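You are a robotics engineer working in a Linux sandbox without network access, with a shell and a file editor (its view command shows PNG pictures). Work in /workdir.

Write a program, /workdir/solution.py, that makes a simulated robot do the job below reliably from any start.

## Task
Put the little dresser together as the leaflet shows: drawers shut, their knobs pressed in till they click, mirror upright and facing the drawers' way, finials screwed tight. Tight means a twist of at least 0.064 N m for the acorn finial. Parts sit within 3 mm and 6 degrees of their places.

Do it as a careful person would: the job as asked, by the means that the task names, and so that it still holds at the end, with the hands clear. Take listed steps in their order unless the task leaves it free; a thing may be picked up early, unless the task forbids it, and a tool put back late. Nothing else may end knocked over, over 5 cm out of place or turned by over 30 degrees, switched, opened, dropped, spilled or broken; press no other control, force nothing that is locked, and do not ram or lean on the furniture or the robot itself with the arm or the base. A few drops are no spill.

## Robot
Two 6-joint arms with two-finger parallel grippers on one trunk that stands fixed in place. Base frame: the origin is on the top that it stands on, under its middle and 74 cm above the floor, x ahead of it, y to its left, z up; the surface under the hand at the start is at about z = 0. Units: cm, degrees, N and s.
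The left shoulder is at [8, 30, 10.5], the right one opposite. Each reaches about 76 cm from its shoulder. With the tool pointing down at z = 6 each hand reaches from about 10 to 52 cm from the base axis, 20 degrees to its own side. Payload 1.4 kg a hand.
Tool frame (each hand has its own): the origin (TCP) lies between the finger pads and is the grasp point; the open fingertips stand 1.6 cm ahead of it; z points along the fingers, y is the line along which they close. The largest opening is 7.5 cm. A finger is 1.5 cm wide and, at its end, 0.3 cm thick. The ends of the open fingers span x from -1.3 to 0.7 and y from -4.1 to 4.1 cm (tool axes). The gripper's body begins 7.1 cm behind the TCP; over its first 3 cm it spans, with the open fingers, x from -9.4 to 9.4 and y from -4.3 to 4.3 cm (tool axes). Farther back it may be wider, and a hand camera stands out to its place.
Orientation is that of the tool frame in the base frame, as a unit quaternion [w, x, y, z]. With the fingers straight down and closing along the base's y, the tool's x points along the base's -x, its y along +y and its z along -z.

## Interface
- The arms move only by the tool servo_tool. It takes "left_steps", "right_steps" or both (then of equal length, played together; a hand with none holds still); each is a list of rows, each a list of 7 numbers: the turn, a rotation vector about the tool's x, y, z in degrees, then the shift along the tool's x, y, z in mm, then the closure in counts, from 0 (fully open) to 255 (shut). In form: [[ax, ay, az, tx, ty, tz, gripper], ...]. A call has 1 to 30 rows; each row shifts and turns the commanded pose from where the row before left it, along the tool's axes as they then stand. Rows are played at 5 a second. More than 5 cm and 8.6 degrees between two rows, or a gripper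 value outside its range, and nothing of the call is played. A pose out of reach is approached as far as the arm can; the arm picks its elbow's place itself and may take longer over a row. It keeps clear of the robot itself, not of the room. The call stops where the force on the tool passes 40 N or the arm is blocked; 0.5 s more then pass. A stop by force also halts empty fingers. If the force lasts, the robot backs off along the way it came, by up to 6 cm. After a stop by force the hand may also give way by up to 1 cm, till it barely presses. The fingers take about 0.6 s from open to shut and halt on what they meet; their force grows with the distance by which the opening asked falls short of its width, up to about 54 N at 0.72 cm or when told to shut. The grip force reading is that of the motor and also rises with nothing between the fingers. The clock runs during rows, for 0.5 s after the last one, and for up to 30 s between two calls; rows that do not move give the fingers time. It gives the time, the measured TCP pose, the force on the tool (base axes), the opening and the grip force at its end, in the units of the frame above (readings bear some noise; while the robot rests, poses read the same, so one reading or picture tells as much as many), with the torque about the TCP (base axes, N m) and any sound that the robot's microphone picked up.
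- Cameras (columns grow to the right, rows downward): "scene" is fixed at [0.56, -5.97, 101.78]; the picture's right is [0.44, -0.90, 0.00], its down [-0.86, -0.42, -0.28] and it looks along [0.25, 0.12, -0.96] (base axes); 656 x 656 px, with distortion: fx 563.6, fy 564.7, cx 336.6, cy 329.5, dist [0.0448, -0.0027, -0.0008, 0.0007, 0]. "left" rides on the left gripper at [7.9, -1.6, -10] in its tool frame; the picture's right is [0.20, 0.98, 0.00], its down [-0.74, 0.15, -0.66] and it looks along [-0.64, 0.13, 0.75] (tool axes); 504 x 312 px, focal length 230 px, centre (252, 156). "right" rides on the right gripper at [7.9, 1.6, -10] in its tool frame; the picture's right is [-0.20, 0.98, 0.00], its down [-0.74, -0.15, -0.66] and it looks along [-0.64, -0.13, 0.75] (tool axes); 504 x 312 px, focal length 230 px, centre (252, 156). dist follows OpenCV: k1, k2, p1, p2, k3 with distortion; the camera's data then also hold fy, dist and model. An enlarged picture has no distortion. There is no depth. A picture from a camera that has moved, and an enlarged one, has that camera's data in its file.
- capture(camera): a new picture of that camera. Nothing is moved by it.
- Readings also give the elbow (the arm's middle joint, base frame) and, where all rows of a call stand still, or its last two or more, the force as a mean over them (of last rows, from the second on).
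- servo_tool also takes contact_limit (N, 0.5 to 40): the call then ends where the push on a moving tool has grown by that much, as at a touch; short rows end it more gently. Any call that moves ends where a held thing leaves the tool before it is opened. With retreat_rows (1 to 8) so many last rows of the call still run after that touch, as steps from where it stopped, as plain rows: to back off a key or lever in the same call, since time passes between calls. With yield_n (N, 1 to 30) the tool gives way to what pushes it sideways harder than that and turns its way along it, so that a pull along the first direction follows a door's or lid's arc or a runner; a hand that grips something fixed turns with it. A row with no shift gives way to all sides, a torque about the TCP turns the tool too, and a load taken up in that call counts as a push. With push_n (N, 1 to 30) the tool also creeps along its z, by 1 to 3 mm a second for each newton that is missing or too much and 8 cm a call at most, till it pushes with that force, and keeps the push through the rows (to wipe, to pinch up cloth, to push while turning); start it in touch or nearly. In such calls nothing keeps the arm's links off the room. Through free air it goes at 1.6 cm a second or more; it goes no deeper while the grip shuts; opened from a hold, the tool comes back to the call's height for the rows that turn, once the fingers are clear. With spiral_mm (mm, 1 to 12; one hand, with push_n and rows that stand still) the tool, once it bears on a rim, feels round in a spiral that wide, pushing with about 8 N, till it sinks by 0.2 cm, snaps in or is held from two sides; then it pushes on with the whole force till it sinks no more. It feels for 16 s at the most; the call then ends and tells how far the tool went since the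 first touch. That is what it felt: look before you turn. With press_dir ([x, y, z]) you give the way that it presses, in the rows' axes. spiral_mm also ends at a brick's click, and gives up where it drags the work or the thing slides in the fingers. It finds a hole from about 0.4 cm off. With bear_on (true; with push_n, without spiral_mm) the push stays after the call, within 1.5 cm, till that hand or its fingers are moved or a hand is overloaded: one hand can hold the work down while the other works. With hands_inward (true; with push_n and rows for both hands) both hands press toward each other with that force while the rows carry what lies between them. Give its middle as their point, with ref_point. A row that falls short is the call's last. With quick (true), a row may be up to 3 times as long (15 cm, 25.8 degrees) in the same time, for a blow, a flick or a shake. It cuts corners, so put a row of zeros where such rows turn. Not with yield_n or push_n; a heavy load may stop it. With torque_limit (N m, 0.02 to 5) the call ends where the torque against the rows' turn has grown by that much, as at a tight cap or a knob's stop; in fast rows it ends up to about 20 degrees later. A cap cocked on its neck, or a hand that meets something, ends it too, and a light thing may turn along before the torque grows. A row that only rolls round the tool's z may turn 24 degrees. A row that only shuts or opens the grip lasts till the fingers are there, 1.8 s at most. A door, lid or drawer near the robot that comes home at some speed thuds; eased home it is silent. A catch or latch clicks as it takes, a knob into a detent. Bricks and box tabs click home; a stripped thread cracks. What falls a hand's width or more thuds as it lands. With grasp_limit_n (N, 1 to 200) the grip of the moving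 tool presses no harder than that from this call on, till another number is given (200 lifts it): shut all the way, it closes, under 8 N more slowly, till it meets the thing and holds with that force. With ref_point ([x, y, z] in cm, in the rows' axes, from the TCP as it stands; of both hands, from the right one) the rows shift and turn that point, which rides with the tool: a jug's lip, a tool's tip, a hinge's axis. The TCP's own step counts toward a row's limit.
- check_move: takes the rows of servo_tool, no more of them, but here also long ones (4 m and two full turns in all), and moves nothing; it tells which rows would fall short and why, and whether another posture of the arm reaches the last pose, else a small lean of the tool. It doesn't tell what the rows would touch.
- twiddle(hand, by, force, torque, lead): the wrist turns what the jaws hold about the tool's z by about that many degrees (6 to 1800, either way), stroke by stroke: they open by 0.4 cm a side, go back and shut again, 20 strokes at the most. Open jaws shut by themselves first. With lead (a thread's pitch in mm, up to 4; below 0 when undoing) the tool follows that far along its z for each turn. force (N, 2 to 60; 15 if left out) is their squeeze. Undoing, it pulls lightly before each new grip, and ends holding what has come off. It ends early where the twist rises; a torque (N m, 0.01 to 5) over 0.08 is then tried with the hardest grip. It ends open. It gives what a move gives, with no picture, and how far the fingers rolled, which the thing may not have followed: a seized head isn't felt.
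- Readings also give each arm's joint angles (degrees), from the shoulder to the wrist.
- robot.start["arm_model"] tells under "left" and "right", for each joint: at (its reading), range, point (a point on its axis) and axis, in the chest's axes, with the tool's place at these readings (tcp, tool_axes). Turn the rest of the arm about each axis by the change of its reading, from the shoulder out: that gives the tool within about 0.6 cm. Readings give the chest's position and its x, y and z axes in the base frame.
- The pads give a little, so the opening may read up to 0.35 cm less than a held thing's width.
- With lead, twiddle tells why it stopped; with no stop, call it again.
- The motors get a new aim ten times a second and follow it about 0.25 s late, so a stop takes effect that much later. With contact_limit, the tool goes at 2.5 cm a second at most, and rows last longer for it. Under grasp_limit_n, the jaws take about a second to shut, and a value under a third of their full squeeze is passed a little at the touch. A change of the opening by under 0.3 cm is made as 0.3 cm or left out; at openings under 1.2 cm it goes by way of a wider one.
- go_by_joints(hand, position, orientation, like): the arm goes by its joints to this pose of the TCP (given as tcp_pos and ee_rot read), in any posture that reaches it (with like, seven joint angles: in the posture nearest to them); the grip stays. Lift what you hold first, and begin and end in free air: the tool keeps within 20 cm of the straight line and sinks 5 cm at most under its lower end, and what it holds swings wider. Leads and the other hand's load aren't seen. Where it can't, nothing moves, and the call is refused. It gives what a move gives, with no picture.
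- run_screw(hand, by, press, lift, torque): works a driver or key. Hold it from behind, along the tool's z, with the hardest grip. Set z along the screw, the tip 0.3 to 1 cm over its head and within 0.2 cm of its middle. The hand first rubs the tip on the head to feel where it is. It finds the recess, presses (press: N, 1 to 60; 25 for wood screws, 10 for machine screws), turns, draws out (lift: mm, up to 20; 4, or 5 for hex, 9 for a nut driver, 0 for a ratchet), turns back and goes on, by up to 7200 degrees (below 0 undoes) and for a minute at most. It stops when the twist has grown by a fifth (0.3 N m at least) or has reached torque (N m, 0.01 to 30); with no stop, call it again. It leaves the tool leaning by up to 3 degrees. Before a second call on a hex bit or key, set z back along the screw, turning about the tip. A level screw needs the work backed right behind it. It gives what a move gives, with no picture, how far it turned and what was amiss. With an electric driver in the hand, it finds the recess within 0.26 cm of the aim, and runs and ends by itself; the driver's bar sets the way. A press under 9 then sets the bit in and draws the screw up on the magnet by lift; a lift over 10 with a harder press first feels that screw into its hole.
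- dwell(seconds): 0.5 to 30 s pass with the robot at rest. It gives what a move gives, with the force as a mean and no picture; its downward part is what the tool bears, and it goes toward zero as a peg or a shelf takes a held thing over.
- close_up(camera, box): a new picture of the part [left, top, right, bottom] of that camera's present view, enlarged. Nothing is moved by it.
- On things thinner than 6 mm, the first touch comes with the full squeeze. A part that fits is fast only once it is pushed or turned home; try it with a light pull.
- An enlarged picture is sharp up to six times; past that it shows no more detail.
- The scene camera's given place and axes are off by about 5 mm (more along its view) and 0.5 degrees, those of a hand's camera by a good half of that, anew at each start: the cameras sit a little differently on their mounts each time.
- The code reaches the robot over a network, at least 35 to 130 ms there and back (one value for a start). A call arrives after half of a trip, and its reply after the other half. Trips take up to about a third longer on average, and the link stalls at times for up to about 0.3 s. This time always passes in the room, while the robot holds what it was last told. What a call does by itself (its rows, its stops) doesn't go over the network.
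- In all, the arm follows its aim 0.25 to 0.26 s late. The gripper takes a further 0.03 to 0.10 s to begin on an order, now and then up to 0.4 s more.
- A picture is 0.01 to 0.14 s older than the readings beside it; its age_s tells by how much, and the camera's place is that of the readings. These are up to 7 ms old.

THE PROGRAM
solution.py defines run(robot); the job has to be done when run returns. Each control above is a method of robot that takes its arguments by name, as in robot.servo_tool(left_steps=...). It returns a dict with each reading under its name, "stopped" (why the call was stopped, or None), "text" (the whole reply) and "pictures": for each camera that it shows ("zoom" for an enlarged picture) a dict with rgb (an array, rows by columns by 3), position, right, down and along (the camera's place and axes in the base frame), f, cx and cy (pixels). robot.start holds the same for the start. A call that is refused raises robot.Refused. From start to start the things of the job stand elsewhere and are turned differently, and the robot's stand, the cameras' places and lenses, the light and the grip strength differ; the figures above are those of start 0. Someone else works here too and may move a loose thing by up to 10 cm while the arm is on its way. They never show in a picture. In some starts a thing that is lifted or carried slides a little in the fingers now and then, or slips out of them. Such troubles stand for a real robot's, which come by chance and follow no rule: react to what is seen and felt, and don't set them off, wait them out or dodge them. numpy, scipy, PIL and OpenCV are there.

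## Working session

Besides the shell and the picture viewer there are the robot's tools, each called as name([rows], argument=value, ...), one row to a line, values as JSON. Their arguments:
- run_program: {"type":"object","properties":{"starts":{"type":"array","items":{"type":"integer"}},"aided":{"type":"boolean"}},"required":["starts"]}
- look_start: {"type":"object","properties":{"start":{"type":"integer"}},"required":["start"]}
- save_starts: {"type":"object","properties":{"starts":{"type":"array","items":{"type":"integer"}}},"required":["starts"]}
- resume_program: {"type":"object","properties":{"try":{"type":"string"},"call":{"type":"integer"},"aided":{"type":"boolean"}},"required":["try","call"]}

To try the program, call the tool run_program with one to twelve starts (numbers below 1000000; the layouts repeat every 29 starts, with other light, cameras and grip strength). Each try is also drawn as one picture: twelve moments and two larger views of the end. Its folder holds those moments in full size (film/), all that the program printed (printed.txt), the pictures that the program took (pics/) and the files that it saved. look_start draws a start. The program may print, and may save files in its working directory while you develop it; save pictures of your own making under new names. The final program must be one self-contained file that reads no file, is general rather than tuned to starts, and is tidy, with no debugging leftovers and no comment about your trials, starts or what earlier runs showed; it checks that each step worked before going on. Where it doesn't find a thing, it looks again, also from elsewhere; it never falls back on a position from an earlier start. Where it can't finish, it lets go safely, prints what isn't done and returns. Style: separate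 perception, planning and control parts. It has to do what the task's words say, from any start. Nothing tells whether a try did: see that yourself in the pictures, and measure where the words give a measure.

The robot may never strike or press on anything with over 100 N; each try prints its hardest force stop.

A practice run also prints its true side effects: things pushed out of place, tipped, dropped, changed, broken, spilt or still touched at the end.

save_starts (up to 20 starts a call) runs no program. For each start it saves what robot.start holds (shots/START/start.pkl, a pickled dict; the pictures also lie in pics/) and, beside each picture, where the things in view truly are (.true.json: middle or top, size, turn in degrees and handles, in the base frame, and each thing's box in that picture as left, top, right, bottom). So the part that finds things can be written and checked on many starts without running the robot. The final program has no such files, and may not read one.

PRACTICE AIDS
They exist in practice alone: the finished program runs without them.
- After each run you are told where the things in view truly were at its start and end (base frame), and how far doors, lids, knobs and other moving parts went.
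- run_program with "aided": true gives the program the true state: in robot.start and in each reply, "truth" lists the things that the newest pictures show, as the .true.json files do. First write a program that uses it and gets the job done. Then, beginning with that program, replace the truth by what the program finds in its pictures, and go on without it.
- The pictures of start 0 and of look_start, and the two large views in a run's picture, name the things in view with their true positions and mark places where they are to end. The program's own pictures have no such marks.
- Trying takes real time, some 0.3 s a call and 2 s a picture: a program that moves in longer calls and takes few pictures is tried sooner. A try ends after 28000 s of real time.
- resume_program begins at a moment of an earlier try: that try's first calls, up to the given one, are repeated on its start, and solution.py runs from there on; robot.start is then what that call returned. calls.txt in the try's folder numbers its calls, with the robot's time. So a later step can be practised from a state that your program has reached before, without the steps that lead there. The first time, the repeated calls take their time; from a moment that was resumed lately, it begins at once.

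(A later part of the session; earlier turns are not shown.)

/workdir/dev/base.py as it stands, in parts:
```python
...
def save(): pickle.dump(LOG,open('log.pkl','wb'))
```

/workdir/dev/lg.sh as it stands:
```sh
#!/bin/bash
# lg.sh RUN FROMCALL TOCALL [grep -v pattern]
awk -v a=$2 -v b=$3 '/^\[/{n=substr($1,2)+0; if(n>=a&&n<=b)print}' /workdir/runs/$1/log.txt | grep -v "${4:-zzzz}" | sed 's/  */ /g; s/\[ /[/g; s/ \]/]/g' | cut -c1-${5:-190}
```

run_program(starts=[20,21,22,23,24,25,26,27,28,2,9,17], aided=true)

```text
start 20: the program ran to its end; ended at 2021 s after 1073 calls; force stops 0; side effects: none; picture: runs/050_start20/film.png
truly, at the start (base frame, cm): little teal chest middle [31.8, 6.8, 4.9], turned -86.0 degrees; little drawer middle [25.3, 26.9, 2.8], turned -86.0 degrees; little drawer middle [38.7, 27.8, 2.8], turned -86.0 degrees; scalloped rail middle [32.7, -16.7, 2.4], turned -86.0 degrees; mirror post middle [25.3, -11.7, 8.4], turned -86.0 degrees; arched mirror middle [40.7, -16.2, 7.8], turned -86.0 degrees; brass drawer knob middle [23.9, 37.9, 2.4], turned -86.0 degrees; brass drawer knob middle [31.9, 38.4, 2.4], turned -86.0 degrees; acorn finial middle [21.3, -24.3, 1.8], turned -151.0 degrees; acorn finial middle [33.1, -26.0, 1.8], turned 154.0 degrees; yellow t-shirt middle [63.9, 20.6, 3.5], its own corners (two of the hem, then the upper outer ends) [[66.3, 14.6, 0.1], [61.6, 19.7, 0.1], [65.0, 31.2, 0.1], [67.8, 23.0, 0.1]], the middle of its top edge [66.0, 22.2, 7.7], 17% lying open; dresser project board middle [33.6, 6.9, 1.4], turned -86.0 degrees; dresser leaflet middle [63.0, -14.0, 13.3], turned -90.0 degrees; armchair leaflet middle [49.5, -21.6, -21.2], turned 0.0 degrees; doll armchair middle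 [19.0, -21.5, -21.8], turned -90.0 degrees
truly, at the end (base frame, cm): little teal chest middle [35.2, 6.9, 4.9], turned -89.0 degrees; little drawer middle [34.0, 1.5, 4.6], turned -89.0 degrees; little drawer middle [33.8, 12.2, 4.6], turned -89.0 degrees; scalloped rail middle [37.3, 6.8, 8.9], turned -89.0 degrees; mirror post middle [37.2, 15.3, 15.0], turned -89.0 degrees; mirror post middle [37.4, -1.4, 15.0], turned 91.0 degrees; arched mirror middle [37.3, 7.2, 18.6], turned -89.0 degrees; brass drawer knob middle [28.0, 1.4, 4.6], turned -89.0 degrees; acorn finial middle [37.4, -2.0, 23.4], turned -147.0 degrees; acorn finial middle [37.2, 16.0, 23.4], turned 169.0 degrees; dresser project board middle [33.7, 6.9, 1.4], turned -86.0 degrees; dresser leaflet middle [63.0, -14.0, 13.3], turned -90.0 degrees; yellow t-shirt middle [63.9, 20.6, 3.5], its own corners (two of the hem, then the upper outer ends) [[66.3, 14.6, 0.1], [61.6, 19.7, 0.1], [65.0, 31.2, 0.1], [67.8, 23.0, 0.1]], the middle of its top edge [66.0, 22.2, 7.7], 17% lying open; doll armchair middle [19.0, -21.5, -21.8], turned -90.0 degrees
[1073 2020s] end pics 366 cpu 105 wall 4464

start 21: the program ran to its end; ended at 2342 s after 1240 calls; force stops 0; side effects: none; picture: runs/050_start21/film.png
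truly, at the start (base frame, cm): little teal chest middle [31.5, 10.0, 4.9], turned 174.0 degrees; little drawer middle [22.4, 26.1, 2.8], turned -90.0 degrees; little drawer middle [35.9, 26.1, 2.8], turned -90.0 degrees; scalloped rail middle [27.0, -17.9, 2.4], turned -90.0 degrees; mirror post middle [20.0, -12.4, 8.4], turned -90.0 degrees; mirror post middle [20.0, -18.4, 8.4], turned 90.0 degrees; arched mirror middle [35.0, -17.9, 7.8], turned -90.0 degrees; brass drawer knob middle [21.7, 37.1, 2.4], turned -90.0 degrees; brass drawer knob middle [29.7, 37.1, 2.4], turned -90.0 degrees; acorn finial middle [15.5, -21.6, 1.8], turned 89.0 degrees; acorn finial middle [23.1, -34.9, 1.2], turned -112.0 degrees; yellow t-shirt middle [58.9, 20.6, 3.5], its own corners (two of the hem, then the upper outer ends) [[61.3, 14.6, 0.1], [56.6, 19.7, 0.1], [60.0, 31.2, 0.1], [62.8, 23.0, 0.1]], the middle of its top edge [61.0, 22.2, 7.7], 17% lying open; dresser leaflet middle [57.5, -13.4, 13.3], turned -95.0 degrees; dresser project board middle [29.5, 5.6, 1.4], turned -90.0 degrees
truly, at the end (base frame, cm): little teal chest middle [34.3, 5.4, 4.9], turned -98.0 degrees; little drawer middle [32.2, 0.4, 4.6], turned -98.0 degrees; little drawer middle [33.6, 10.8, 4.6], turned -98.0 degrees; scalloped rail middle [36.3, 5.0, 8.9], turned -98.0 degrees; mirror post middle [37.5, 13.3, 15.0], turned -98.0 degrees; mirror post middle [35.2, -3.2, 15.0], turned 82.0 degrees; arched mirror middle [36.3, 4.9, 18.6], turned -98.0 degrees; brass drawer knob middle [27.7, 11.6, 4.6], turned -98.0 degrees; brass drawer knob middle [26.3, 1.2, 4.6], turned -98.0 degrees; acorn finial middle [37.6, 13.9, 23.4], turned 151.0 degrees; acorn finial middle [35.1, -3.8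, 23.4], turned -148.0 degrees; dresser project board middle [29.6, 5.6, 1.4], turned -90.0 degrees; yellow t-shirt middle [58.9, 20.6, 3.5], its own corners (two of the hem, then the upper outer ends) [[61.3, 14.6, 0.1], [56.6, 19.7, 0.1], [60.0, 31.2, 0.1], [62.8, 23.0, 0.1]], the middle of its top edge [61.0, 22.2, 7.7], 17% lying open; dresser leaflet middle [57.5, -13.4, 13.3], turned -95.0 degrees
[51] chest: the drawer has been moved
[1240 2342s] end pics 427 cpu 137 wall 5029

start 22: the program ran to its end; ended at 146 s after 147 calls; force stops 0; side effects: none; picture: runs/050_start22/film.png
truly, at the start (base frame, cm): little teal chest middle [33.8, -2.2, 4.9], turned -90.0 degrees; little drawer middle [28.7, 18.3, 2.8], turned -90.0 degrees; little drawer middle [42.2, 18.2, 2.8], turned -90.0 degrees; scalloped rail middle [33.1, -25.7, 2.4], turned -90.0 degrees; mirror post middle [26.1, -20.2, 8.4], turned -90.0 degrees; mirror post middle [26.1, -26.2, 8.4], turned 90.0 degrees; arched mirror middle [41.1, -25.8, 7.8], turned -90.0 degrees; brass drawer knob middle [28.1, 29.3, 2.4], turned -90.0 degrees; brass drawer knob middle [36.1, 29.3, 2.4], turned -90.0 degrees; acorn finial middle [15.6, -32.1, 1.2], turned 158.0 degrees; acorn finial middle [36.0, -41.1, 1.2], turned 157.0 degrees; dresser project board middle [35.7, -2.2, 1.4], turned -90.0 degrees; yellow t-shirt middle [63.9, 15.6, 3.5], its own corners (two of the hem, then the upper outer ends) [[66.3, 9.6, 0.1], [61.6, 14.7, 0.1], [65.0, 26.2, 0.1], [67.8, 18.0, 0.1]], the middle of its top edge [66.0, 17.2, 7.7], 17% lying open; dresser leaflet middle [64.4, -15.9, 13.3], turned -90.0 degrees; doll armchair middle [19.0, -26.5, -21.8], turned -90.0 degrees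; armchair leaflet middle [49.5, -26.6, -21.2], turned 0.0 degrees
truly, at the end (base frame, cm): little teal chest middle [33.8, -2.2, 4.9], turned -90.0 degrees; little drawer middle [28.7, 18.3, 2.8], turned -90.0 degrees; little drawer middle [42.2, 18.2, 2.8], turned -90.0 degrees; scalloped rail middle [33.1, -25.7, 2.4], turned -90.0 degrees; mirror post middle [26.1, -20.2, 8.4], turned -90.0 degrees; mirror post middle [26.1, -26.2, 8.4], turned 90.0 degrees; arched mirror middle [41.1, -25.8, 7.8], turned -90.0 degrees; brass drawer knob middle [36.1, 29.3, 2.4], turned -90.0 degrees; acorn finial middle [15.6, -32.1, 1.2], turned 158.0 degrees; acorn finial middle [36.0, -41.1, 1.2], turned 157.0 degrees; dresser project board middle [35.7, -2.2, 1.4], turned -90.0 degrees; dresser leaflet middle [64.4, -15.9, 13.3], turned -90.0 degrees; yellow t-shirt middle [63.9, 15.6, 3.5], its own corners (two of the hem, then the upper outer ends) [[66.3, 9.6, 0.1], [61.6, 14.7, 0.1], [65.0, 26.2, 0.1], [67.8, 18.0, 0.1]], the middle of its top edge [66.0, 17.2, 7.7], 17% lying open; doll armchair middle [19.0, -26.5, -21.8], turned -90.0 degrees
[45] chest: the chest is not where it was
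[63] chest: the chest is not where it was
[79] chest: the chest is not where it was
[95] chest: the chest is not where it was
[112] chest: the chest is not where it was
[131] chest: the chest is not where it was
[147] chest: the chest is not where it was
[147 144s] FAILED chest Trouble('chest failed')
[147 144s] end pics 105 cpu 56 wall 264

start 23: the program ran to its end; ended at 2106 s after 1153 calls; force stops 0; side effects: none; picture: runs/050_start23/film.png
truly, at the start (base frame, cm): little teal chest middle [26.2, 3.7, 4.9], turned 162.0 degrees; little drawer middle [22.4, 26.0, 2.8], turned -89.0 degrees; little drawer middle [35.9, 26.2, 2.8], turned -89.0 degrees; scalloped rail middle [27.5, -17.9, 2.4], turned -89.0 degrees; mirror post middle [20.4, -12.5, 8.4], turned -89.0 degrees; mirror post middle [20.5, -18.5, 8.4], turned 91.0 degrees; arched mirror middle [35.5, -17.9, 7.8], turned -89.0 degrees; brass drawer knob middle [21.7, 37.0, 2.4], turned -89.0 degrees; brass drawer knob middle [29.7, 37.1, 2.4], turned -89.0 degrees; acorn finial middle [11.2, -18.8, 1.2], turned 179.0 degrees; acorn finial middle [22.4, -25.7, 1.8], turned -160.0 degrees; yellow t-shirt middle [58.9, 20.6, 3.5], its own corners (two of the hem, then the upper outer ends) [[61.3, 14.6, 0.1], [56.6, 19.7, 0.1], [60.0, 31.2, 0.1], [62.8, 23.0, 0.1]], the middle of its top edge [61.0, 22.2, 7.7], 17% lying open; dresser leaflet middle [58.3, -12.5, 13.3], turned -91.0 degrees; dresser project board middle [29.7, 5.6, 1.4], turned -89.0 degrees
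truly, at the end (base frame, cm): little teal chest middle [35.1, 6.0, 4.9], turned -92.0 degrees; little drawer middle [33.6, 0.8, 4.6], turned -92.0 degrees; little drawer middle [33.9, 11.3, 4.6], turned -92.0 degrees; scalloped rail middle [37.1, 5.9, 8.9], turned -92.0 degrees; mirror post middle [37.5, 14.2, 15.0], turned -92.0 degrees; mirror post middle [36.9, -2.4, 15.0], turned 88.0 degrees; arched mirror middle [37.2, 6.0, 18.6], turned -92.0 degrees; brass drawer knob middle [27.9, 11.5, 4.6], turned -92.0 degrees; brass drawer knob middle [27.6, 1.0, 4.6], turned -92.0 degrees; acorn finial middle [37.5, 14.7, 23.4], turned 163.0 degrees; acorn finial middle [36.9, -2.9, 23.4], turned -126.0 degrees; dresser project board middle [29.7, 5.7, 1.4], turned -89.0 degrees; yellow t-shirt middle [58.9, 20.6, 3.5], its own corners (two of the hem, then the upper outer ends) [[61.3, 14.6, 0.1], [56.6, 19.7, 0.1], [60.0, 31.2, 0.1], [62.8, 23.0, 0.1]], the middle of its top edge [61.0, 22.2, 7.7], 17% lying open; dresser leaflet middle [58.3, -12.5, 13.3], turned -91.0 degrees
[31] drawer 1: the drawer has been moved
[1153 2106s] end pics 410 cpu 110 wall 4469

start 24: the program ran to its end; ended at 254 s after 102 calls; force stops 0; side effects: none; picture: runs/050_start24/film.png
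truly, at the start (base frame, cm): little teal chest middle [29.5, -1.8, 4.9], turned 0.0 degrees; little drawer middle [27.0, 21.1, 2.8], turned -94.0 degrees; little drawer middle [40.4, 20.3, 2.8], turned -94.0 degrees; scalloped rail middle [28.0, -23.2, 2.4], turned -94.0 degrees; mirror post middle [20.8, -17.1, 8.3], turned -94.0 degrees; mirror post middle [20.4, -23.2, 8.3], turned 86.0 degrees; arched mirror middle [34.6, -23.8, 7.7], turned -94.0 degrees; brass drawer knob middle [27.7, 41.8, 1.0], turned 77.0 degrees; brass drawer knob middle [35.1, 26.5, 1.6], turned 89.0 degrees; acorn finial middle [-4.2, -31.3, 1.2], turned 13.0 degrees; acorn finial middle [26.4, -38.0, 1.2], turned 103.0 degrees; top rail middle [24.8, -26.5, -8.5], turned -90.0 degrees; dresser leaflet middle [63.2, -16.4, 13.3], turned -90.0 degrees; yellow t-shirt middle [63.9, 15.6, 3.5], its own corners (two of the hem, then the upper outer ends) [[66.3, 9.6, 0.1], [61.6, 14.7, 0.1], [65.0, 26.2, 0.1], [67.8, 18.0, 0.1]], the middle of its top edge [66.0, 17.2, 7.7], 17% lying open; dresser project board middle [32.4, 0.2, 1.4], turned -94.0 degrees; split spindle middle [24.8, -28.1, -16.7], turned 90.0 degrees
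truly, at the end (base frame, cm): little teal chest middle [29.5, -1.8, 4.9], turned 0.0 degrees; little drawer middle [27.0, 21.1, 2.8], turned -94.0 degrees; little drawer middle [40.4, 20.3, 2.8], turned -94.0 degrees; scalloped rail middle [28.0, -23.2, 2.4], turned -94.0 degrees; mirror post middle [20.8, -17.1, 8.3], turned -94.0 degrees; mirror post middle [20.4, -23.2, 8.3], turned 86.0 degrees; arched mirror middle [34.2, -23.8, 7.6], turned -94.0 degrees; brass drawer knob middle [27.7, 41.8, 1.0], turned 77.0 degrees; acorn finial middle [-4.2, -31.3, 1.2], turned 13.0 degrees; acorn finial middle [26.4, -38.0, 1.2], turned 103.0 degrees; top rail middle [24.8, -26.5, -8.5], turned -90.0 degrees; dresser project board middle [32.4, 0.2, 1.4], turned -94.0 degrees; cracked spindle middle [24.8, -21.7, -16.7], turned 90.0 degrees; spindle middle [24.8, -24.9, -16.7], turned 90.0 degrees; split spindle middle [24.8, -28.1, -16.7], turned 90.0 degrees; spindle middle [24.8, -31.3, -16.7], turned 90.0 degrees
[34] survey: cannot convert float NaN to integer
[42] survey: the left arm found no free way
[52] survey: the left arm found no free way
[62] survey: the left arm found no free way
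[72] survey: the left arm found no free way
[92] survey: the left arm found no free way
[102] survey: the left arm found no free way
[102 244s] FAILED survey Trouble('survey failed')
[102 244s] end pics 69 cpu 147 wall 402

start 25: the program ran to its end; ended at 2055 s after 1128 calls; force stops 0; side effects: none; picture: runs/050_start25/film.png
truly, at the start (base frame, cm): little teal chest middle [38.7, 3.8, 4.9], turned -16.0 degrees; little drawer middle [28.6, 20.9, 2.8], turned -90.0 degrees; little drawer middle [42.1, 21.1, 2.8], turned -89.0 degrees; scalloped rail middle [33.5, -23.1, 2.4], turned -90.0 degrees; mirror post middle [26.4, -17.6, 8.4], turned -90.0 degrees; mirror post middle [26.5, -22.7, 8.3], turned 90.0 degrees; arched mirror middle [41.5, -23.0, 7.8], turned -90.0 degrees; brass drawer knob middle [27.9, 32.0, 2.4], turned -90.0 degrees; brass drawer knob middle [35.9, 32.0, 2.4], turned -88.0 degrees; acorn finial middle [16.1, -26.5, 1.2], turned -111.0 degrees; acorn finial middle [29.3, -36.8, 1.2], turned -42.0 degrees; yellow t-shirt middle [63.9, 15.6, 3.5], its own corners (two of the hem, then the upper outer ends) [[66.3, 9.6, 0.1], [61.6, 14.7, 0.1], [65.0, 26.2, 0.1], [67.8, 18.0, 0.1]], the middle of its top edge [66.0, 17.2, 7.7], 17% lying open; dresser project board middle [35.8, 0.5, 1.4], turned -90.0 degrees; dresser leaflet middle [63.5, -16.4, 13.3], turned -90.0 degrees
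truly, at the end (base frame, cm): little teal chest middle [34.1, 0.2, 4.9], turned -96.0 degrees; little drawer middle [32.1, -4.9, 4.6], turned -96.0 degrees; little drawer middle [33.3, 5.7, 4.6], turned -96.0 degrees; scalloped rail middle [36.1, -0.1, 8.9], turned -96.0 degrees; mirror post middle [37.0, 8.2, 15.0], turned -96.0 degrees; mirror post middle [35.2, -8.3, 15.0], turned 83.0 degrees; arched mirror middle [36.2, -0.1, 18.6], turned -96.0 degrees; brass drawer knob middle [27.3, 6.3, 4.6], turned -96.0 degrees; brass drawer knob middle [26.2, -4.2, 4.6], turned -96.0 degrees; acorn finial middle [37.1, 8.7, 23.4], turned -173.0 degrees; acorn finial middle [35.2, -8.8, 23.4], turned -87.0 degrees; dresser project board middle [35.8, 0.5, 1.4], turned -90.0 degrees; dresser leaflet middle [63.5, -16.4, 13.3], turned -90.0 degrees; yellow t-shirt middle [63.9, 15.6, 3.5], its own corners (two of the hem, then the upper outer ends) [[66.3, 9.6, 0.1], [61.6, 14.7, 0.1], [65.0, 26.2, 0.1], [67.8, 18.0, 0.1]], the middle of its top edge [66.0, 17.2, 7.7], 17% lying open
[1128 2055s] end pics 381 cpu 107 wall 4654

start 26: the program ran to its end; ended at 2270 s after 1288 calls; force stops 0; side effects: none; picture: runs/050_start26/film.png
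truly, at the start (base frame, cm): little teal chest middle [33.0, 2.8, 4.9], turned 176.0 degrees; little drawer middle [25.4, 21.7, 2.8], turned -88.0 degrees; little drawer middle [38.9, 22.1, 2.8], turned -88.0 degrees; scalloped rail middle [31.5, -22.2, 2.4], turned -88.0 degrees; mirror post middle [24.3, -16.9, 8.4], turned -88.0 degrees; mirror post middle [24.7, -22.0, 8.3], turned 92.0 degrees; arched mirror middle [39.5, -21.9, 7.8], turned -88.0 degrees; brass drawer knob middle [24.4, 32.6, 2.4], turned -88.0 degrees; brass drawer knob middle [32.4, 32.9, 2.4], turned -88.0 degrees; acorn finial middle [25.7, -27.3, 1.8], turned -80.0 degrees; yellow t-shirt middle [63.9, 15.6, 3.5], its own corners (two of the hem, then the upper outer ends) [[66.3, 9.6, 0.1], [61.6, 14.7, 0.1], [65.0, 26.2, 0.1], [67.8, 18.0, 0.1]], the middle of its top edge [66.0, 17.2, 7.7], 17% lying open; dresser project board middle [33.2, 1.4, 1.4], turned -88.0 degrees; dresser leaflet middle [63.4, -18.6, 13.3], turned -88.0 degrees
truly, at the end (base frame, cm): little teal chest middle [36.0, 1.6, 4.9], turned -89.0 degrees; little drawer middle [34.7, -3.7, 4.6], turned -89.0 degrees; little drawer middle [34.5, 6.9, 4.6], turned -89.0 degrees; scalloped rail middle [38.0, 1.6, 8.9], turned -89.0 degrees; mirror post middle [37.9, 10.0, 15.0], turned -89.0 degrees; mirror post middle [38.2, -6.7, 15.0], turned 91.0 degrees; arched mirror middle [38.1, 1.8, 18.6], turned -89.0 degrees; brass drawer knob middle [28.5, 6.8, 4.6], turned -89.0 degrees; brass drawer knob middle [28.7, -3.8, 4.6], turned -89.0 degrees; acorn finial middle [37.9, 10.6, 23.4], turned 138.0 degrees; acorn finial middle [38.3, -7.3, 23.4], turned -103.0 degrees; dresser project board middle [33.2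, 1.5, 1.4], turned -88.0 degrees; dresser leaflet middle [63.4, -18.6, 13.3], turned -88.0 degrees; yellow t-shirt middle [63.9, 15.6, 3.5], its own corners (two of the hem, then the upper outer ends) [[66.3, 9.6, 0.1], [61.6, 14.7, 0.1], [65.0, 26.2, 0.1], [67.8, 18.0, 0.1]], the middle of its top edge [66.0, 17.2, 7.7], 17% lying open
[228] knob 1: the knob did not click
[249] knob 1: the knob is not where it was
[960] finial 2: the finial was not found
[993] finial 2: the finial is not where it was
[1288 2270s] end pics 492 cpu 166 wall 4718

start 27: the program ran to its end; ended at 2574 s after 1474 calls; force stops 0; side effects: none; picture: runs/050_start27/film.png
truly, at the start (base frame, cm): little teal chest middle [25.9, 1.1, 4.9], turned -89.0 degrees; little drawer middle [20.2, 21.5, 2.8], turned -89.0 degrees; little drawer middle [33.7, 21.8, 2.8], turned -89.0 degrees; scalloped rail middle [25.8, -22.4, 2.4], turned -89.0 degrees; mirror post middle [18.7, -17.0, 8.4], turned -89.0 degrees; arched mirror middle [33.8, -22.2, 7.8], turned -89.0 degrees; brass drawer knob middle [19.4, 32.5, 2.4], turned -89.0 degrees; brass drawer knob middle [27.4, 32.7, 2.4], turned -89.0 degrees; acorn finial middle [15.2, -20.2, 1.8], turned 51.0 degrees; acorn finial middle [28.0, -33.3, 1.8], turned 176.0 degrees; dresser leaflet middle [58.9, -16.8, 13.3], turned -88.0 degrees; yellow t-shirt middle [58.9, 15.6, 3.5], its own corners (two of the hem, then the upper outer ends) [[61.3, 9.6, 0.1], [56.6, 14.7, 0.1], [60.0, 26.2, 0.1], [62.8, 18.0, 0.1]], the middle of its top edge [61.0, 17.2, 7.7], 17% lying open; dresser project board middle [27.8, 1.2, 1.4], turned -89.0 degrees; armchair leaflet middle [44.5, -26.6, -21.2], turned 0.0 degrees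; doll armchair middle [14.0, -26.5, -21.8], turned -90.0 degrees
truly, at the end (base frame, cm): little teal chest middle [34.0, 1.4, 4.9], turned -91.0 degrees; little drawer middle [32.6, -3.8, 4.6], turned -91.0 degrees; little drawer middle [32.7, 6.8, 4.6], turned -91.0 degrees; scalloped rail middle [36.0, 1.3, 8.9], turned -91.0 degrees; mirror post middle [36.2, 9.7, 15.0], turned -91.0 degrees; mirror post middle [35.9, -7.0, 15.0], turned 90.0 degrees; arched mirror middle [36.1, 1.5, 18.6], turned -91.0 degrees; brass drawer knob middle [26.7, 6.9, 4.6], turned -91.0 degrees; brass drawer knob middle [26.6, -3.7, 4.6], turned -91.0 degrees; acorn finial middle [36.2, 10.3, 23.4], turned 53.0 degrees; acorn finial middle [35.9, -7.6, 23.4], turned -138.0 degrees; dresser project board middle [27.9, 1.2, 1.4], turned -89.0 degrees; dresser leaflet middle [58.9, -16.8, 13.3], turned -88.0 degrees; yellow t-shirt middle [58.9, 15.6, 3.5], its own corners (two of the hem, then the upper outer ends) [[61.3, 9.6, 0.1], [56.6, 14.7, 0.1], [60.0, 26.2, 0.1], [62.8, 18.0, 0.1]], the middle of its top edge [61.0, 17.2, 7.7], 17% lying open; doll armchair middle [14.0, -26.5, -21.8], turned -90.0 degrees
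[145] drawer 2: the drawer is not where it was
[732] finial 1: the finial has fallen off
[1474 2574s] end pics 539 cpu 182 wall 5264

start 28: the program ran to its end; ended at 2207 s after 1201 calls; force stops 0; side effects: none; picture: runs/050_start28/film.png
truly, at the start (base frame, cm): little teal chest middle [29.7, 5.1, 4.9], turned -78.0 degrees; little drawer middle [24.0, 24.6, 2.8], turned -91.0 degrees; little drawer middle [37.5, 24.4, 2.8], turned -91.0 degrees; scalloped rail middle [27.9, -19.5, 2.4], turned -91.0 degrees; mirror post middle [21.0, -13.9, 8.4], turned -91.0 degrees; mirror post middle [20.9, -19.8, 8.4], turned 89.0 degrees; arched mirror middle [35.9, -19.6, 7.8], turned -91.0 degrees; brass drawer knob middle [23.6, 35.7, 2.4], turned -91.0 degrees; brass drawer knob middle [31.6, 35.5, 2.4], turned -91.0 degrees; acorn finial middle [10.2, -18.1, 1.2], turned 115.0 degrees; acorn finial middle [25.0, -15.0, 1.8], turned -53.0 degrees; yellow t-shirt middle [58.9, 20.6, 3.5], its own corners (two of the hem, then the upper outer ends) [[61.3, 14.6, 0.1], [56.6, 19.7, 0.1], [60.0, 31.2, 0.1], [62.8, 23.0, 0.1]], the middle of its top edge [61.0, 22.2, 7.7], 17% lying open; dresser leaflet middle [58.7, -12.7, 13.3], turned -89.0 degrees; dresser project board middle [30.8, 4.0, 1.4], turned -91.0 degrees
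truly, at the end (base frame, cm): little teal chest middle [34.2, 4.1, 4.9], turned -92.0 degrees; little drawer middle [32.6, -1.1, 4.6], turned -92.0 degrees; little drawer middle [33.0, 9.4, 4.6], turned -92.0 degrees; scalloped rail middle [36.2, 4.0, 8.9], turned -92.0 degrees; mirror post middle [36.6, 12.3, 15.0], turned -92.0 degrees; mirror post middle [36.0, -4.3, 15.0], turned 87.0 degrees; arched mirror middle [36.3, 4.1, 18.6], turned -92.0 degrees; brass drawer knob middle [27.0, 9.6, 4.6], turned -92.0 degrees; brass drawer knob middle [26.6, -0.9, 4.6], turned -92.0 degrees; acorn finial middle [36.0, -4.8, 23.4], turned -164.0 degrees; acorn finial middle [36.6, 12.8, 23.4], turned 99.0 degrees; dresser project board middle [30.8, 4.1, 1.4], turned -91.0 degrees; dresser leaflet middle [58.7, -12.7, 13.3], turned -89.0 degrees; yellow t-shirt middle [58.9, 20.6, 3.5], its own corners (two of the hem, then the upper outer ends) [[61.3, 14.6, 0.1], [56.6, 19.7, 0.1], [60.0, 31.2, 0.1], [62.8, 23.0, 0.1]], the middle of its top edge [61.0, 22.2, 7.7], 17% lying open
[1201 2207s] end pics 411 cpu 127 wall 4890

start 2: the program ran to its end; ended at 2046 s after 1108 calls; force stops 0; side effects: none; picture: runs/050_start2/film.png
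truly, at the start (base frame, cm): little teal chest middle [28.9, -2.8, 4.9], turned -177.0 degrees; little drawer middle [22.9, 23.0, 2.8], turned -90.0 degrees; little drawer middle [36.4, 23.0, 2.8], turned -90.0 degrees; scalloped rail middle [27.5, -21.0, 2.4], turned -90.0 degrees; mirror post middle [20.5, -15.5, 8.4], turned -90.0 degrees; mirror post middle [20.5, -21.5, 8.4], turned 90.0 degrees; arched mirror middle [35.5, -21.0, 7.8], turned -90.0 degrees; brass drawer knob middle [22.3, 34.1, 2.4], turned -90.0 degrees; brass drawer knob middle [30.3, 34.1, 2.4], turned -90.0 degrees; acorn finial middle [17.0, -25.3, 1.8], turned -67.0 degrees; acorn finial middle [30.5, -20.1, 1.8], turned 165.0 degrees; yellow t-shirt middle [58.9, 20.6, 3.5], its own corners (two of the hem, then the upper outer ends) [[61.3, 14.6, 0.1], [56.6, 19.7, 0.1], [60.0, 31.2, 0.1], [62.8, 23.0, 0.1]], the middle of its top edge [61.0, 22.2, 7.7], 17% lying open; dresser leaflet middle [59.3, -10.2, 13.3], turned -89.0 degrees; dresser project board middle [30.0, 2.5, 1.4], turned -90.0 degrees
truly, at the end (base frame, cm): little teal chest middle [35.6, 2.2, 4.9], turned -93.0 degrees; little drawer middle [34.0, -3.0, 4.6], turned -93.0 degrees; little drawer middle [34.5, 7.7, 4.6], turned -93.0 degrees; scalloped rail middle [37.7, 2.1, 8.9], turned -93.0 degrees; mirror post middle [38.1, 10.4, 15.0], turned -93.0 degrees; mirror post middle [37.3, -6.2, 15.0], turned 87.0 degrees; arched mirror middle [37.7, 2.0, 18.6], turned -93.0 degrees; brass drawer knob middle [28.5, 7.9, 4.6], turned -93.0 degrees; brass drawer knob middle [28.0, -2.7, 4.6], turned -93.0 degrees; acorn finial middle [37.3, -6.7, 23.4], turned 175.0 degrees; acorn finial middle [38.1, 10.9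, 23.4], turned 98.0 degrees; dresser project board middle [30.1, 2.5, 1.4], turned -90.0 degrees; yellow t-shirt middle [58.9, 20.6, 3.5], its own corners (two of the hem, then the upper outer ends) [[61.3, 14.6, 0.1], [56.6, 19.7, 0.1], [60.0, 31.2, 0.1], [62.8, 23.0, 0.1]], the middle of its top edge [61.0, 22.2, 7.7], 17% lying open; dresser leaflet middle [59.3, -10.2, 13.3], turned -89.0 degrees
[1108 2046s] end pics 372 cpu 100 wall 4512

start 9: the program ran to its end; ended at 2290 s after 1228 calls; force stops 0; side effects: none; picture: runs/050_start9/film.png
truly, at the start (base frame, cm): little teal chest middle [32.8, 7.7, 4.9], turned 179.0 degrees; little drawer middle [26.7, 25.9, 2.8], turned -93.0 degrees; little drawer middle [40.2, 25.1, 2.8], turned -93.0 degrees; scalloped rail middle [28.7, -18.3, 2.4], turned -93.0 degrees; mirror post middle [22.0, -12.4, 8.4], turned -93.0 degrees; mirror post middle [21.6, -18.4, 8.4], turned 87.0 degrees; arched mirror middle [36.6, -18.8, 7.8], turned -93.0 degrees; brass drawer knob middle [26.7, 36.9, 2.4], turned -93.0 degrees; brass drawer knob middle [34.7, 36.5, 2.4], turned -93.0 degrees; acorn finial middle [21.8, -23.7, 1.8], turned 170.0 degrees; acorn finial middle [31.4, -8.1, 1.8], turned 115.0 degrees; yellow t-shirt middle [63.9, 20.6, 3.5], its own corners (two of the hem, then the upper outer ends) [[66.3, 14.6, 0.1], [61.6, 19.7, 0.1], [65.0, 31.2, 0.1], [67.8, 23.0, 0.1]], the middle of its top edge [66.0, 22.2, 7.7], 17% lying open; dresser leaflet middle [62.5, -12.5, 13.3], turned -93.0 degrees; dresser project board middle [32.5, 5.0, 1.4], turned -93.0 degrees
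truly, at the end (base frame, cm): little teal chest middle [34.3, 5.1, 4.9], turned -96.0 degrees; little drawer middle [32.4, 0.0, 4.6], turned -96.0 degrees; little drawer middle [33.5, 10.5, 4.6], turned -96.0 degrees; scalloped rail middle [36.3, 4.8, 8.9], turned -96.0 degrees; mirror post middle [37.2, 13.2, 15.0], turned -96.0 degrees; mirror post middle [35.5, -3.4, 15.0], turned 84.0 degrees; arched mirror middle [36.4, 4.8, 18.6], turned -96.0 degrees; brass drawer knob middle [27.5, 11.1, 4.6], turned -96.0 degrees; brass drawer knob middle [26.4, 0.7, 4.6], turned -96.0 degrees; acorn finial middle [37.3, 13.7, 23.4], turned -99.0 degrees; acorn finial middle [35.4, -3.9, 23.4], turned -146.0 degrees; dresser project board middle [32.5, 5.1, 1.4], turned -93.0 degrees; dresser leaflet middle [62.5, -12.5, 13.3], turned -93.0 degrees; yellow t-shirt middle [63.9, 20.6, 3.5], its own corners (two of the hem, then the upper outer ends) [[66.3, 14.6, 0.1], [61.6, 19.7, 0.1], [65.0, 31.2, 0.1], [67.8, 23.0, 0.1]], the middle of its top edge [66.0, 22.2, 7.7], 17% lying open
[1228 2290s] end pics 420 cpu 106 wall 5067

start 17: the program ran to its end; ended at 1917 s after 1018 calls; force stops 0; side effects: none; picture: runs/050_start17/film.png
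truly, at the start (base frame, cm): little teal chest middle [27.0, 1.1, 4.9], turned -18.0 degrees; little drawer middle [23.7, 19.3, 2.8], turned -91.0 degrees; little drawer middle [37.2, 19.1, 2.8], turned -91.0 degrees; scalloped rail middle [27.7, -24.8, 2.4], turned -91.0 degrees; mirror post middle [20.8, -19.2, 8.4], turned -91.0 degrees; arched mirror middle [35.7, -24.9, 7.8], turned -91.0 degrees; brass drawer knob middle [23.2, 30.3, 2.4], turned -91.0 degrees; brass drawer knob middle [31.2, 30.2, 2.4], turned -91.0 degrees; acorn finial middle [12.6, -21.1, 1.2], turned 139.0 degrees; acorn finial middle [29.4, -13.1, 1.8], turned -109.0 degrees; dresser leaflet middle [57.6, -18.3, 13.3], turned -90.0 degrees; yellow t-shirt middle [58.9, 15.6, 3.5], its own corners (two of the hem, then the upper outer ends) [[61.3, 9.6, 0.1], [56.6, 14.7, 0.1], [60.0, 26.2, 0.1], [62.8, 18.0, 0.1]], the middle of its top edge [61.0, 17.2, 7.7], 17% lying open; dresser project board middle [30.5, -1.3, 1.4], turned -91.0 degrees
truly, at the end (base frame, cm): little teal chest middle [35.5, -1.3, 4.9], turned -90.0 degrees; little drawer middle [34.1, -6.6, 4.6], turned -91.0 degrees; little drawer middle [34.2, 4.1, 4.6], turned -90.0 degrees; scalloped rail middle [37.6, -1.3, 8.9], turned -90.0 degrees; mirror post middle [37.6, 7.0, 15.0], turned -90.0 degrees; mirror post middle [37.6, -9.6, 15.0], turned 90.0 degrees; arched mirror middle [37.6, -1.4, 18.6], turned -90.0 degrees; brass drawer knob middle [28.2, 4.1, 4.6], turned -90.0 degrees; brass drawer knob middle [28.1, -6.5, 4.6], turned -91.0 degrees; acorn finial middle [37.6, 7.5, 23.4], turned 93.0 degrees; acorn finial middle [37.6, -10.1, 23.4], turned -177.0 degrees; dresser project board middle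 [30.5, -1.2, 1.4], turned -91.0 degrees; dresser leaflet middle [57.6, -18.3, 13.3], turned -90.0 degrees; yellow t-shirt middle [58.9, 15.6, 3.5], its own corners (two of the hem, then the upper outer ends) [[61.3, 9.6, 0.1], [56.6, 14.7, 0.1], [60.0, 26.2, 0.1], [62.8, 18.0, 0.1]], the middle of its top edge [61.0, 17.2, 7.7], 17% lying open
[1018 1917s] end pics 364 cpu 115 wall 4137
```

```bash
cd /workdir; grep -E "TROUBLE|FAILED" runs/050_start*/log.txt | cut -c6-200; for r in runs/050_start*; do echo $r $(grep " lean" $r/log.txt | tail -1 | cut -c1-100); done; dev/lg.sh 050_start22 0 64 'glide' 190 | head -70
```

```text
050_start21/log.txt:[51 127s] TROUBLE chest: the drawer has been moved < set_chest take approach
050_start22/log.txt:[45 98s] TROUBLE chest: the chest is not where it was < set_chest take approach
050_start22/log.txt:[63 104s] TROUBLE chest: the chest is not where it was < regain_chest set_chest take approach
050_start22/log.txt:[79 112s] TROUBLE chest: the chest is not where it was < regain_chest set_chest take approach
050_start22/log.txt:[95 119s] TROUBLE chest: the chest is not where it was < set_chest take approach
050_start22/log.txt:[112 127s] TROUBLE chest: the chest is not where it was < regain_chest set_chest take approach
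050_start22/log.txt:[131 138s] TROUBLE chest: the chest is not where it was < set_chest take approach
050_start22/log.txt:[147 144s] TROUBLE chest: the chest is not where it was < set_chest take approach
050_start22/log.txt:[147 144s] FAILED chest Trouble('chest failed')
050_start23/log.txt:[31 57s] TROUBLE drawer 1: the drawer has been moved < put_drawer fetch pick_up take approach
050_start24/log.txt:[34 98s] TROUBLE survey: cannot convert float NaN to integer < survey locate search spot inspect watch travel follow paced
050_start24/log.txt:[42 101s] TROUBLE survey: the left arm found no free way < recover review locate search rest travel
050_start24/log.txt:[52 132s] TROUBLE survey: the left arm found no free way < recover review locate search rest travel
050_start24/log.txt:[62 153s] TROUBLE survey: the left arm found no free way < recover review locate search rest travel
050_start24/log.txt:[72 172s] TROUBLE survey: the left arm found no free way < recover review locate search rest travel
050_start24/log.txt:[92 234s] TROUBLE survey: the left arm found no free way < recover review locate search rest travel
050_start24/log.txt:[102 244s] TROUBLE survey: the left arm found no free way < recover review locate search rest travel
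050_start24/log.txt:[102 244s] FAILED survey Trouble('survey failed')
050_start26/log.txt:[228 355s] TROUBLE knob 1: the knob did not click < put_knob click_in
050_start26/log.txt:[249 369s] TROUBLE knob 1: the knob is not where it was < put_knob take approach
050_start26/log.txt:[960 1603s] TROUBLE finial 2: the finial was not found < put_finial fetch pick_up locate search
050_start26/log.txt:[993 1653s] TROUBLE finial 2: the finial is not where it was < put_finial fetch pick_up move take approach
050_start27/log.txt:[145 240s] TROUBLE drawer 2: the drawer is not where it was < put_drawer fetch pick_up take approach
050_start27/log.txt:[732 1084s] TROUBLE finial 1: the finial has fallen off < put_finial
runs/050_start17 [1015 1900s] lean -1.6 [([37.6, -1.4, 18.6], 1)]
runs/050_start2 [1106 2032s] lean -0.3 [([37.7, 2.0, 18.6], 0)]
runs/050_start20 [1070 2002s] lean -2.2 [([37.3, 7.2, 18.6], 2)]
runs/050_start21 [1237 2326s] lean -0.3 [([36.3, 4.9, 18.6], 0)]
runs/050_start22
runs/050_start23 [1150 2092s] lean -0.6 [([37.2, 6.0, 18.6], 0)]
runs/050_start24
runs/050_start25 [1125 2040s] lean -0.5 [([36.2, -0.1, 18.6], 1)]
runs/050_start26 [1286 2258s] lean -2.0 [([38.1, 1.8, 18.6], 1)]
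runs/050_start27 [1471 2556s] lean -2.2 [([36.1, 1.5, 18.6], 1)]
runs/050_start28 [1198 2190s] lean -0.9 [([36.3, 4.1, 18.6], 0)]
runs/050_start9 [1226 2278s] lean 0.4 [([36.4, 4.8, 18.6], 0)]
[0 0s] == survey
[0 0s] measure 1 drawer ev 0.00/0 mv 0.00/0.0 ABSENT drawer ev 0.85/320 mv 0.05/0.1 rail ev 0.00/0 mv 0.00/0.0 ABSENT post ev 0.00/0 mv 0.00/0.0 ABSENT post ev 0.00/0 mv 0.00/0.0 ABSENT mirr
[0 0s] measure 1 drawer ev 0.00/0 mv 0.00/0.0 ABSENT drawer ev 0.00/0 mv 0.00/0.0 ABSENT rail ev 0.80/98 mv 0.04/0.1 post ev 0.63/81 mv 0.01/0.5 post ev 0.65/236 mv 0.03/0.5 mirror ev 0.75/5
[0 0s] find chest False 0.42 [0. 0. 4.9] cpu 1.5
[1 9s] travel left to [27.56 30.08 19.33] q [0. -28. 22. -24. 0. 0.] left [0.1 -0.02 0.03 0.03 -0.36 0.3] cpu 0.0
[2 12s] travel right to [27.57 -29.94 19.55] q [0. -28. 22. -24. 0. 0.] left [-0.43 0.22 0.26 0.01 0.27 -0.15] cpu 0.0
[6 12s] measure 4 hands 0.26/0.6 0.63/1.1 cpu 0.1
[6 12s] find chest False 0.42 [0. 0. 4.9] cpu 4.4
[7 21s] travel right to [27.97 1.29 15.05] q [35. 15. 5. -34. 40. -61.] left [0.34 0.15 -0.55 0.15 0.34 0.1] cpu 0.0
[8 21s] measure 1 hands 0.00/0.0 0.80/1.2 cpu 0.0
[8 21s] find chest False 0.42 [0. 0. 4.9] cpu 0.5
[9 25s] travel left to [22.36 26.27 6.29] q [-16. -12. 39. -27. 0. -10.] left [-0.7 -0.18 -0.39 0.52 0.21 0.43] cpu 0.0
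[10 25s] measure 1 hands 0.25/0.4 0.00/0.0 cpu 0.0
[10 25s] find chest True 0.63 [34.25 1.34 5.5] cpu 0.4
[11 28s] travel left to [17.58 8.81 16.51] q [-67. -21. 24. -28. 17. 33.] left [0.21 0.41 -0.32 0.32 0.58 -0.65] cpu 0.0
[12 28s] measure 1 chest ev 0.51/268 mv 1.04/0.7 hands 0.23/0.8 0.00/0.0 cpu 0.1
[13 33s] travel left to [27.24 29.83 19.44] q [0. -28. 22. -24. 0. 0.] left [0.74 0.13 0.36 -0.91 -0.51 -0.49] cpu 0.0
[14 37s] travel right to [27.58 -29.95 19.3] q [0. -28. 22. -24. 0. 0.] left [0.44 -0.63 0.45 -0.42 -0.83 -0.22] cpu 0.0
[18 37s] measure 4 hands 0.08/0.2 0.13/0.2 cpu 0.3
[18 37s] find finial True 0.94 [36.21 -41.28 1.22] cpu 11.1
[19 53s] travel right to [34.89 -42.18 6.39] q [-16. 13. 14. -27. 0. 70.] left [-0.46 0.24 -0.13 0.45 0.24 0.46] cpu 0.0
[20 53s] measure 1 finial ev 0.92/60 mv 0.02/0.9 hands 0.00/0.0 0.45/0.6 cpu 0.2
[21 53s] orient finial 0.61 [36.22 -41.3 1.27] [0.29 0.96 0.02] was [0.39 0.92 0.01]
[21 53s] measure 2 finial ev 0.94/195 mv 0.24/6.1 hands 0.00/0.0 0.06/0.5 cpu 0.3
[22 58s] travel right to [27.35 -30.31 19.3] q [0. -28. 22. -24. 0. 0.] left [0.65 0.33 -0.18 -0.21 0.05 -0.48] cpu 0.0
[26 58s] measure 4 hands 0.04/0.1 0.13/0.3 cpu 0.4
[26 58s] find finial True 0.95 [15.89 -32.21 1.2] cpu 11.3
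[26 58s] near limit right [-32. 3.8 32.1 -3. 13. 36.6]
[27 76s] travel right to [16.24 -34.53 5.96] q [-33. 14. 33. -8. 14. 32.] left [-0.08 -0.29 -0.42 0.02 0.47 0.62] cpu 0.1
[28 76s] measure 1 finial ev 0.91/63 mv 0.10/0.9 hands 0.00/0.0 0.51/0.9 cpu 0.1
[29 76s] orient finial 0.53 [15.84 -32.19 1.67] [0.07 0. 1.] was [0.4 0.92 -0.01]
[30 76s] measure 1 finial ev 0.91/60 mv 0.11/0.2 hands 0.00/0.0 0.02/0.0 cpu 0.0
[31 76s] orient finial 0.68 [15.82 -32.18 1.27] [0.35 0.94 0.01] was [0.39 0.92 -0.01]
[31 76s] measure 2 finial ev 0.91/200 mv 0.08/2.5 hands 0.00/0.0 0.01/0.0 cpu 0.1
[31 76s] == chest
[31 76s] take chest right z [-0. -0. -1.] x [-0.01 -1. 0.] depth 1.0 score 7.54
[32 79s] gap right 4.359999999999999 None -> 4.39 0.1
[34 88s] travel right to [35.82 -6.34 13.89] q [43. 33. -31. -3. -0. 47.] left [-0.2 0.78 -0.09 -0.35 -0.7 -0.39] cpu 0.1
[38 88s] measure 4 hands 0.03/0.1 0.33/0.7 cpu 0.3
[38 88s] review che 0.28/523 dra 0.94/45 dra 0.77/212 kno 0.65/96 kno 0.73/127 rai 0.83/106 pos 0.64/302 pos 0.72/151 mir 0.76/557 fin 0.91/50 fin 0.93/49 MISSING ['chest'] cpu 1.0
[39 94s] travel left to [17.68 9.67 16.3] q [-67. -23. 25. -27. 18. 34.] left [-0.27 -0.6 0.06 -0.05 0.34 0.12] cpu 0.0
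[40 94s] measure 1 chest ev 0.52/265 mv 0.68/0.3 hands 0.06/0.2 0.00/0.0 cpu 0.1
[41 95s] gap right 4.359999999999999 None -> 4.39 0.0
[42 96s] travel right to [36.21 -6.43 13.14] q [43. 33. -31. -3. -0. 47.] left [0.07 -0.47 -0.03 0.16 0.04 0.66] cpu 0.0
[43 96s] measure 1 chest ev 0.00/0 mv 0.00/0.0 ABSENT hands 0.00/0.0 0.19/0.5 cpu 0.2
[44 98s] travel left to [22.47 4.5 13.16] q [-64. -5. 19. -34. 22. 45.] left [-0.04 0.14 -0.31 0.05 -0.2 -0.25] cpu 0.0
[45 98s] measure 1 chest ev 0.52/265 mv 0.17/0.1 hands 0.17/0.4 0.00/0.0 cpu 0.1
[45 98s] TROUBLE chest: the chest is not where it was < set_chest take approach
[53 100s] measure 4 hands 0.04/0.1 0.07/0.2 cpu 0.2
[53 100s] review che 0.39/614 dra 0.84/278 dra 0.74/78 kno 0.61/89 kno 0.00/0 rai 0.76/164 pos 0.63/349 pos 0.73/151 mir 0.65/820 fin 0.91/50 fin 0.94/51 MISSING ['chest'] cpu 0.9
[54 100s] measure 1 chest ev 0.53/268 mv 0.42/0.2 hands 0.02/0.0 0.00/0.0 cpu 0.1
[54 100s] take chest right z [-0. -0. -1.] x [-0.01 -1. 0.] depth 1.0 score 7.54
[55 103s] gap right 4.359999999999999 None -> 4.39 0.2
[56 104s] travel right to [36.18 -6.43 12.63] q [42. 33. -30. -3. 0. 47.] left [-0.29 -1.1 -0.26 0.47 -0.03 0.11] cpu 0.0
[60 104s] measure 4 hands 0.01/0.0 0.07/0.1 cpu 0.1
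[60 104s] review che 0.40/629 dra 0.83/282 dra 0.72/91 kno 0.61/107 kno 0.00/0 rai 0.76/161 pos 0.64/349 pos 0.73/151 mir 0.67/809 fin 0.92/51 fin 0.94/52 MISSING ['chest'] cpu 0.8
[61 104s] measure 1 chest ev 0.54/267 mv 0.03/0.0 hands 0.01/0.0 0.00/0.0 cpu 0.1
[62 104s] measure 1 chest ev 0.00/0 mv 0.00/0.0 ABSENT hands 0.00/0.0 0.00/0.0 cpu 0.2
[63 104s] measure 1 chest ev 0.54/272 mv 0.25/0.1 hands 0.00/0.0 0.00/0.0 cpu 0.1
[63 104s] TROUBLE chest: the chest is not where it was < regain_chest set_chest take approach
```

```bash
cd /workdir; python3 - <<'EOF'
from PIL import Image
a=[Image.open(f'shots/{s}/pics/000_scene.png').convert('RGB') for s in (22,24)]
im=Image.new('RGB',(1312,656)); im.paste(a[0],(0,0)); im.paste(a[1],(656,0)); im.save('dev/m.png')
EOF
cat src/30_vision.py | sed -n 255,391p
```

```text
    def cov_of(self, node):
        start = 6 * self.free.index(node)
        return self.cov[start:start + 6, start:start + 6]

    def _outlines(self, pairs, most):
        outlines = (Outline(view, node, self.scene, most=most if node in self.free else most // 2) for view, node in pairs)
        return [outline for outline in outlines if len(outline.points) > 5]

    def _step(self, step):
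        for index, node in enumerate(self.free):
            node.local = displaced(node.local, step[6 * index:6 * index + 6])

    def hunt(self, pairs, nodes=None):
        """Tries many poses of some free nodes, as far off as their doubt allows, and goes to the best."""
        nodes = nodes or self.free
        random, reach = np.random.default_rng(0), 50
        root = np.linalg.cholesky(np.linalg.inv(self.held))
        root = root[:, np.repeat([node in nodes for node in self.free], 6)]
        for scale in (1.0, 0.35):
            outlines = self._outlines(pairs, 160)
            if not outlines:
                return
            motion = np.vstack([outline.jacobian(self.free) for outline in outlines]) @ root
            _, sizes, axes = np.linalg.svd(motion / np.sqrt(len(motion)), full_matrices=False)
            if sizes[0] * scale < 1.2:
                return
            sizes, axes = sizes[sizes > 0.4], axes[sizes > 0.4]
            motion = (motion @ axes.T).astype(np.float32)
            trust = np.vstack([outline.peaks(reach)[1] for outline in outlines]).astype(np.float32)
            tries = np.vstack([np.zeros(len(sizes)), random.normal(0, 1.2 * scale, (2000, len(sizes)))])
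            for blur in np.geomspace(np.clip(sizes[0] * scale / 5, 1, 4), 0.8, 7):
                table = cv2.GaussianBlur(trust, (25, 1), blur) * blur * 2.5
                table = np.pad(np.minimum(table, 1), ((0, 0), (1, 1)))
                places = np.clip(np.rint(tries.astype(np.float32) @ motion.T).astype(int) + reach + 1, 0, 2 * reach + 2)
                scores = table[np.arange(len(table)), places].mean(1) - 0.003 * np.sum(tries ** 2, 1)
                best = tries[np.argsort(-scores)[:25]]
                noise = random.normal(size=(600, len(sizes))) * np.minimum(0.6 * scale, 1.2 * blur / sizes)
                tries = np.vstack([best, np.tile(best, (24, 1)) + noise])
            self._step(root @ axes.T @ best[0])
            if np.abs(motion @ best[0]).mean() < 3:
                return

    def refine(self, pairs, widths=(3.0, 1.8)):
        """Least squares on the nearest edges."""
        for widest in widths:
            self.outlines = self._outlines(pairs, 320)
            for outline in self.outlines:
                outline.search(10)
            for width in np.geomspace(widest, 1.0, 5):
                information = self.held.copy()
                pull = -self.held @ np.concatenate([difference(p, node.local) for p, node in zip(self.priors, self.free)])
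                for outline in self.outlines:
                    gaps, weights = outline.misfit(width)
                    jacobian = outline.jacobian(self.free)
                    weighted = jacobian.T * weights / (2.0 * outline.grain) ** 2
                    information += weighted @ jacobian
                    pull += weighted @ gaps
                self._step(np.linalg.solve(information, pull))
        self.cov = np.linalg.inv(information)

    def evidence(self, node=None):
        """The share of a part's outline that was found in the pictures, and the number of points on it."""
        weights = [outline.misfit(2.0)[1] for outline in self.outlines if node in (None, outline.node)]
        weights = np.concatenate(weights + [np.zeros(0)])
        return float(weights.sum() / max(len(weights), 1)), len(weights)


class ColourMap:
    """A view's materials, with what the known parts hide or explain."""

    STEP = 3

    def __init__(self, view, scene):
        self.view, self.chances = view, view.likeness()
        grid = np.stack(np.meshgrid(*(np.arange(1, size + 1, self.STEP) for size in view.size)), -1)
        eye, rays = view.camera.pose[:3, 3], view.rays(grid).reshape(-1, 3)
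        depth, _, material, _ = cast(scene, eye, rays)
        depth = np.where(material == GLASS, 0, np.minimum(depth, screened(view.screens, eye, rays)))
        self.depth, self.material = depth.reshape(grid.shape[:2]), material.reshape(grid.shape[:2])

    def vote(self, points, materials):
        """The chance of the given material at each point, and whether the picture can tell."""
        pixels, depths = self.view.project(points)
        usable = self.view.inside(pixels) & (depths > 3)
        u, v = np.moveaxis(np.where(usable[..., None], np.rint(pixels), 0).astype(int), -1, 0)
        far = np.linalg.norm(points - self.view.camera.pose[:3, 3], axis=-1)
        cell = v // self.STEP, u // self.STEP
        return self.chances[v, u, materials], usable & (self.depth[cell] > far - 1.5) & (self.material[cell] != materials)

    def samples(self, shape, frame, count):
        """Points that a shape at this pose shows, with their materials, and points just beside it."""
        eye, middle = self.view.camera.pose[:3, 3], apply(frame, shape.middle)
        ahead = unit(middle - eye)
        across = unit(np.cross(ahead, (0.3, 0.1, 0.9)))
        across = np.array([across, np.cross(ahead, across)])
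        corners = apply(frame, shape.corners) - eye
        flat_corners = corners @ across.T / np.maximum(corners @ ahead, 3)[:, None]
        low, high = flat_corners.min(0), flat_corners.max(0)
        step = np.sqrt(np.prod(high - low)) / count
        grid = np.stack(np.meshgrid(*(np.arange(a - 2 * step, b + 2.5 * step, step) for a, b in zip(low, high))), -1)
        rays = unit(ahead + grid.reshape(-1, 2) @ across)
        depth, _, material, _ = cast([Node('', frame, shape)], eye, rays)
        hit = depth < 1e3
        beside = (cv2.dilate(hit.reshape(grid.shape[:2]).astype(np.uint8), np.ones((3, 3))).ravel() > 0) & ~hit
        nearest = cv2.erode(depth.reshape(grid.shape[:2]), np.ones((3, 3))).ravel()
        hit &= ~np.isin(material, (GLASS, STEEL, DARK))
        return eye + rays[hit] * depth[hit, None], material[hit], eye + rays[beside] * nearest[beside, None]

    def match(self, shape, colour, frame, shifts, count):
        """How well the colours agree with the shape at a pose, for each of some shifts."""
        inner, materials, outer = self.samples(shape, frame, count)
        chance, usable = self.vote(inner + shifts[:, None], materials)
        score = np.sum(usable * (chance - 0.3), 1) / max(len(inner), 1)
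        chance, usable = self.vote(outer + shifts[:, None], colour)
        return score - 0.6 * np.sum(usable * (chance - 0.2), 1) / max(len(outer), 1)


def likely_poses(maps, shape, colour, attitudes, spots, count=12, most=4):
    """The poses, each an attitude shifted to one of the spots, that the colours speak for most."""
    found, size = [], shape.radius
    if not len(spots):
        return []
    tiles = np.unique(np.floor(spots[:, :2] / max(8.0, size)), axis=0, return_inverse=True)[1].ravel()
    for tile in range(tiles.max() + 1):
        near = spots[tiles == tile]
        middle = near.mean(0)
        seeing = [m for m in maps if m.view.inside(m.view.project(middle)[0], -200) and m.view.project(middle)[1] > 3]
        for attitude in attitudes if seeing else []:
            scores = sum(m.match(shape, colour, pose(middle) @ attitude, near - middle, count) for m in seeing)
            found.append((float(scores.max()), pose(near[scores.argmax()]) @ attitude))
    result = []
    for score, frame in sorted(found, key=lambda entry: -entry[0]):
        apart = [(norm(apply(frame, shape.middle) - apply(other, shape.middle)), distance(frame, other)[1]) for _, other in result]
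        if len(result) < most and score > 0.1 and all(cm > 0.5 * size or degrees > 35 for cm, degrees in apart):
            result.append((score, frame))
    return result
```

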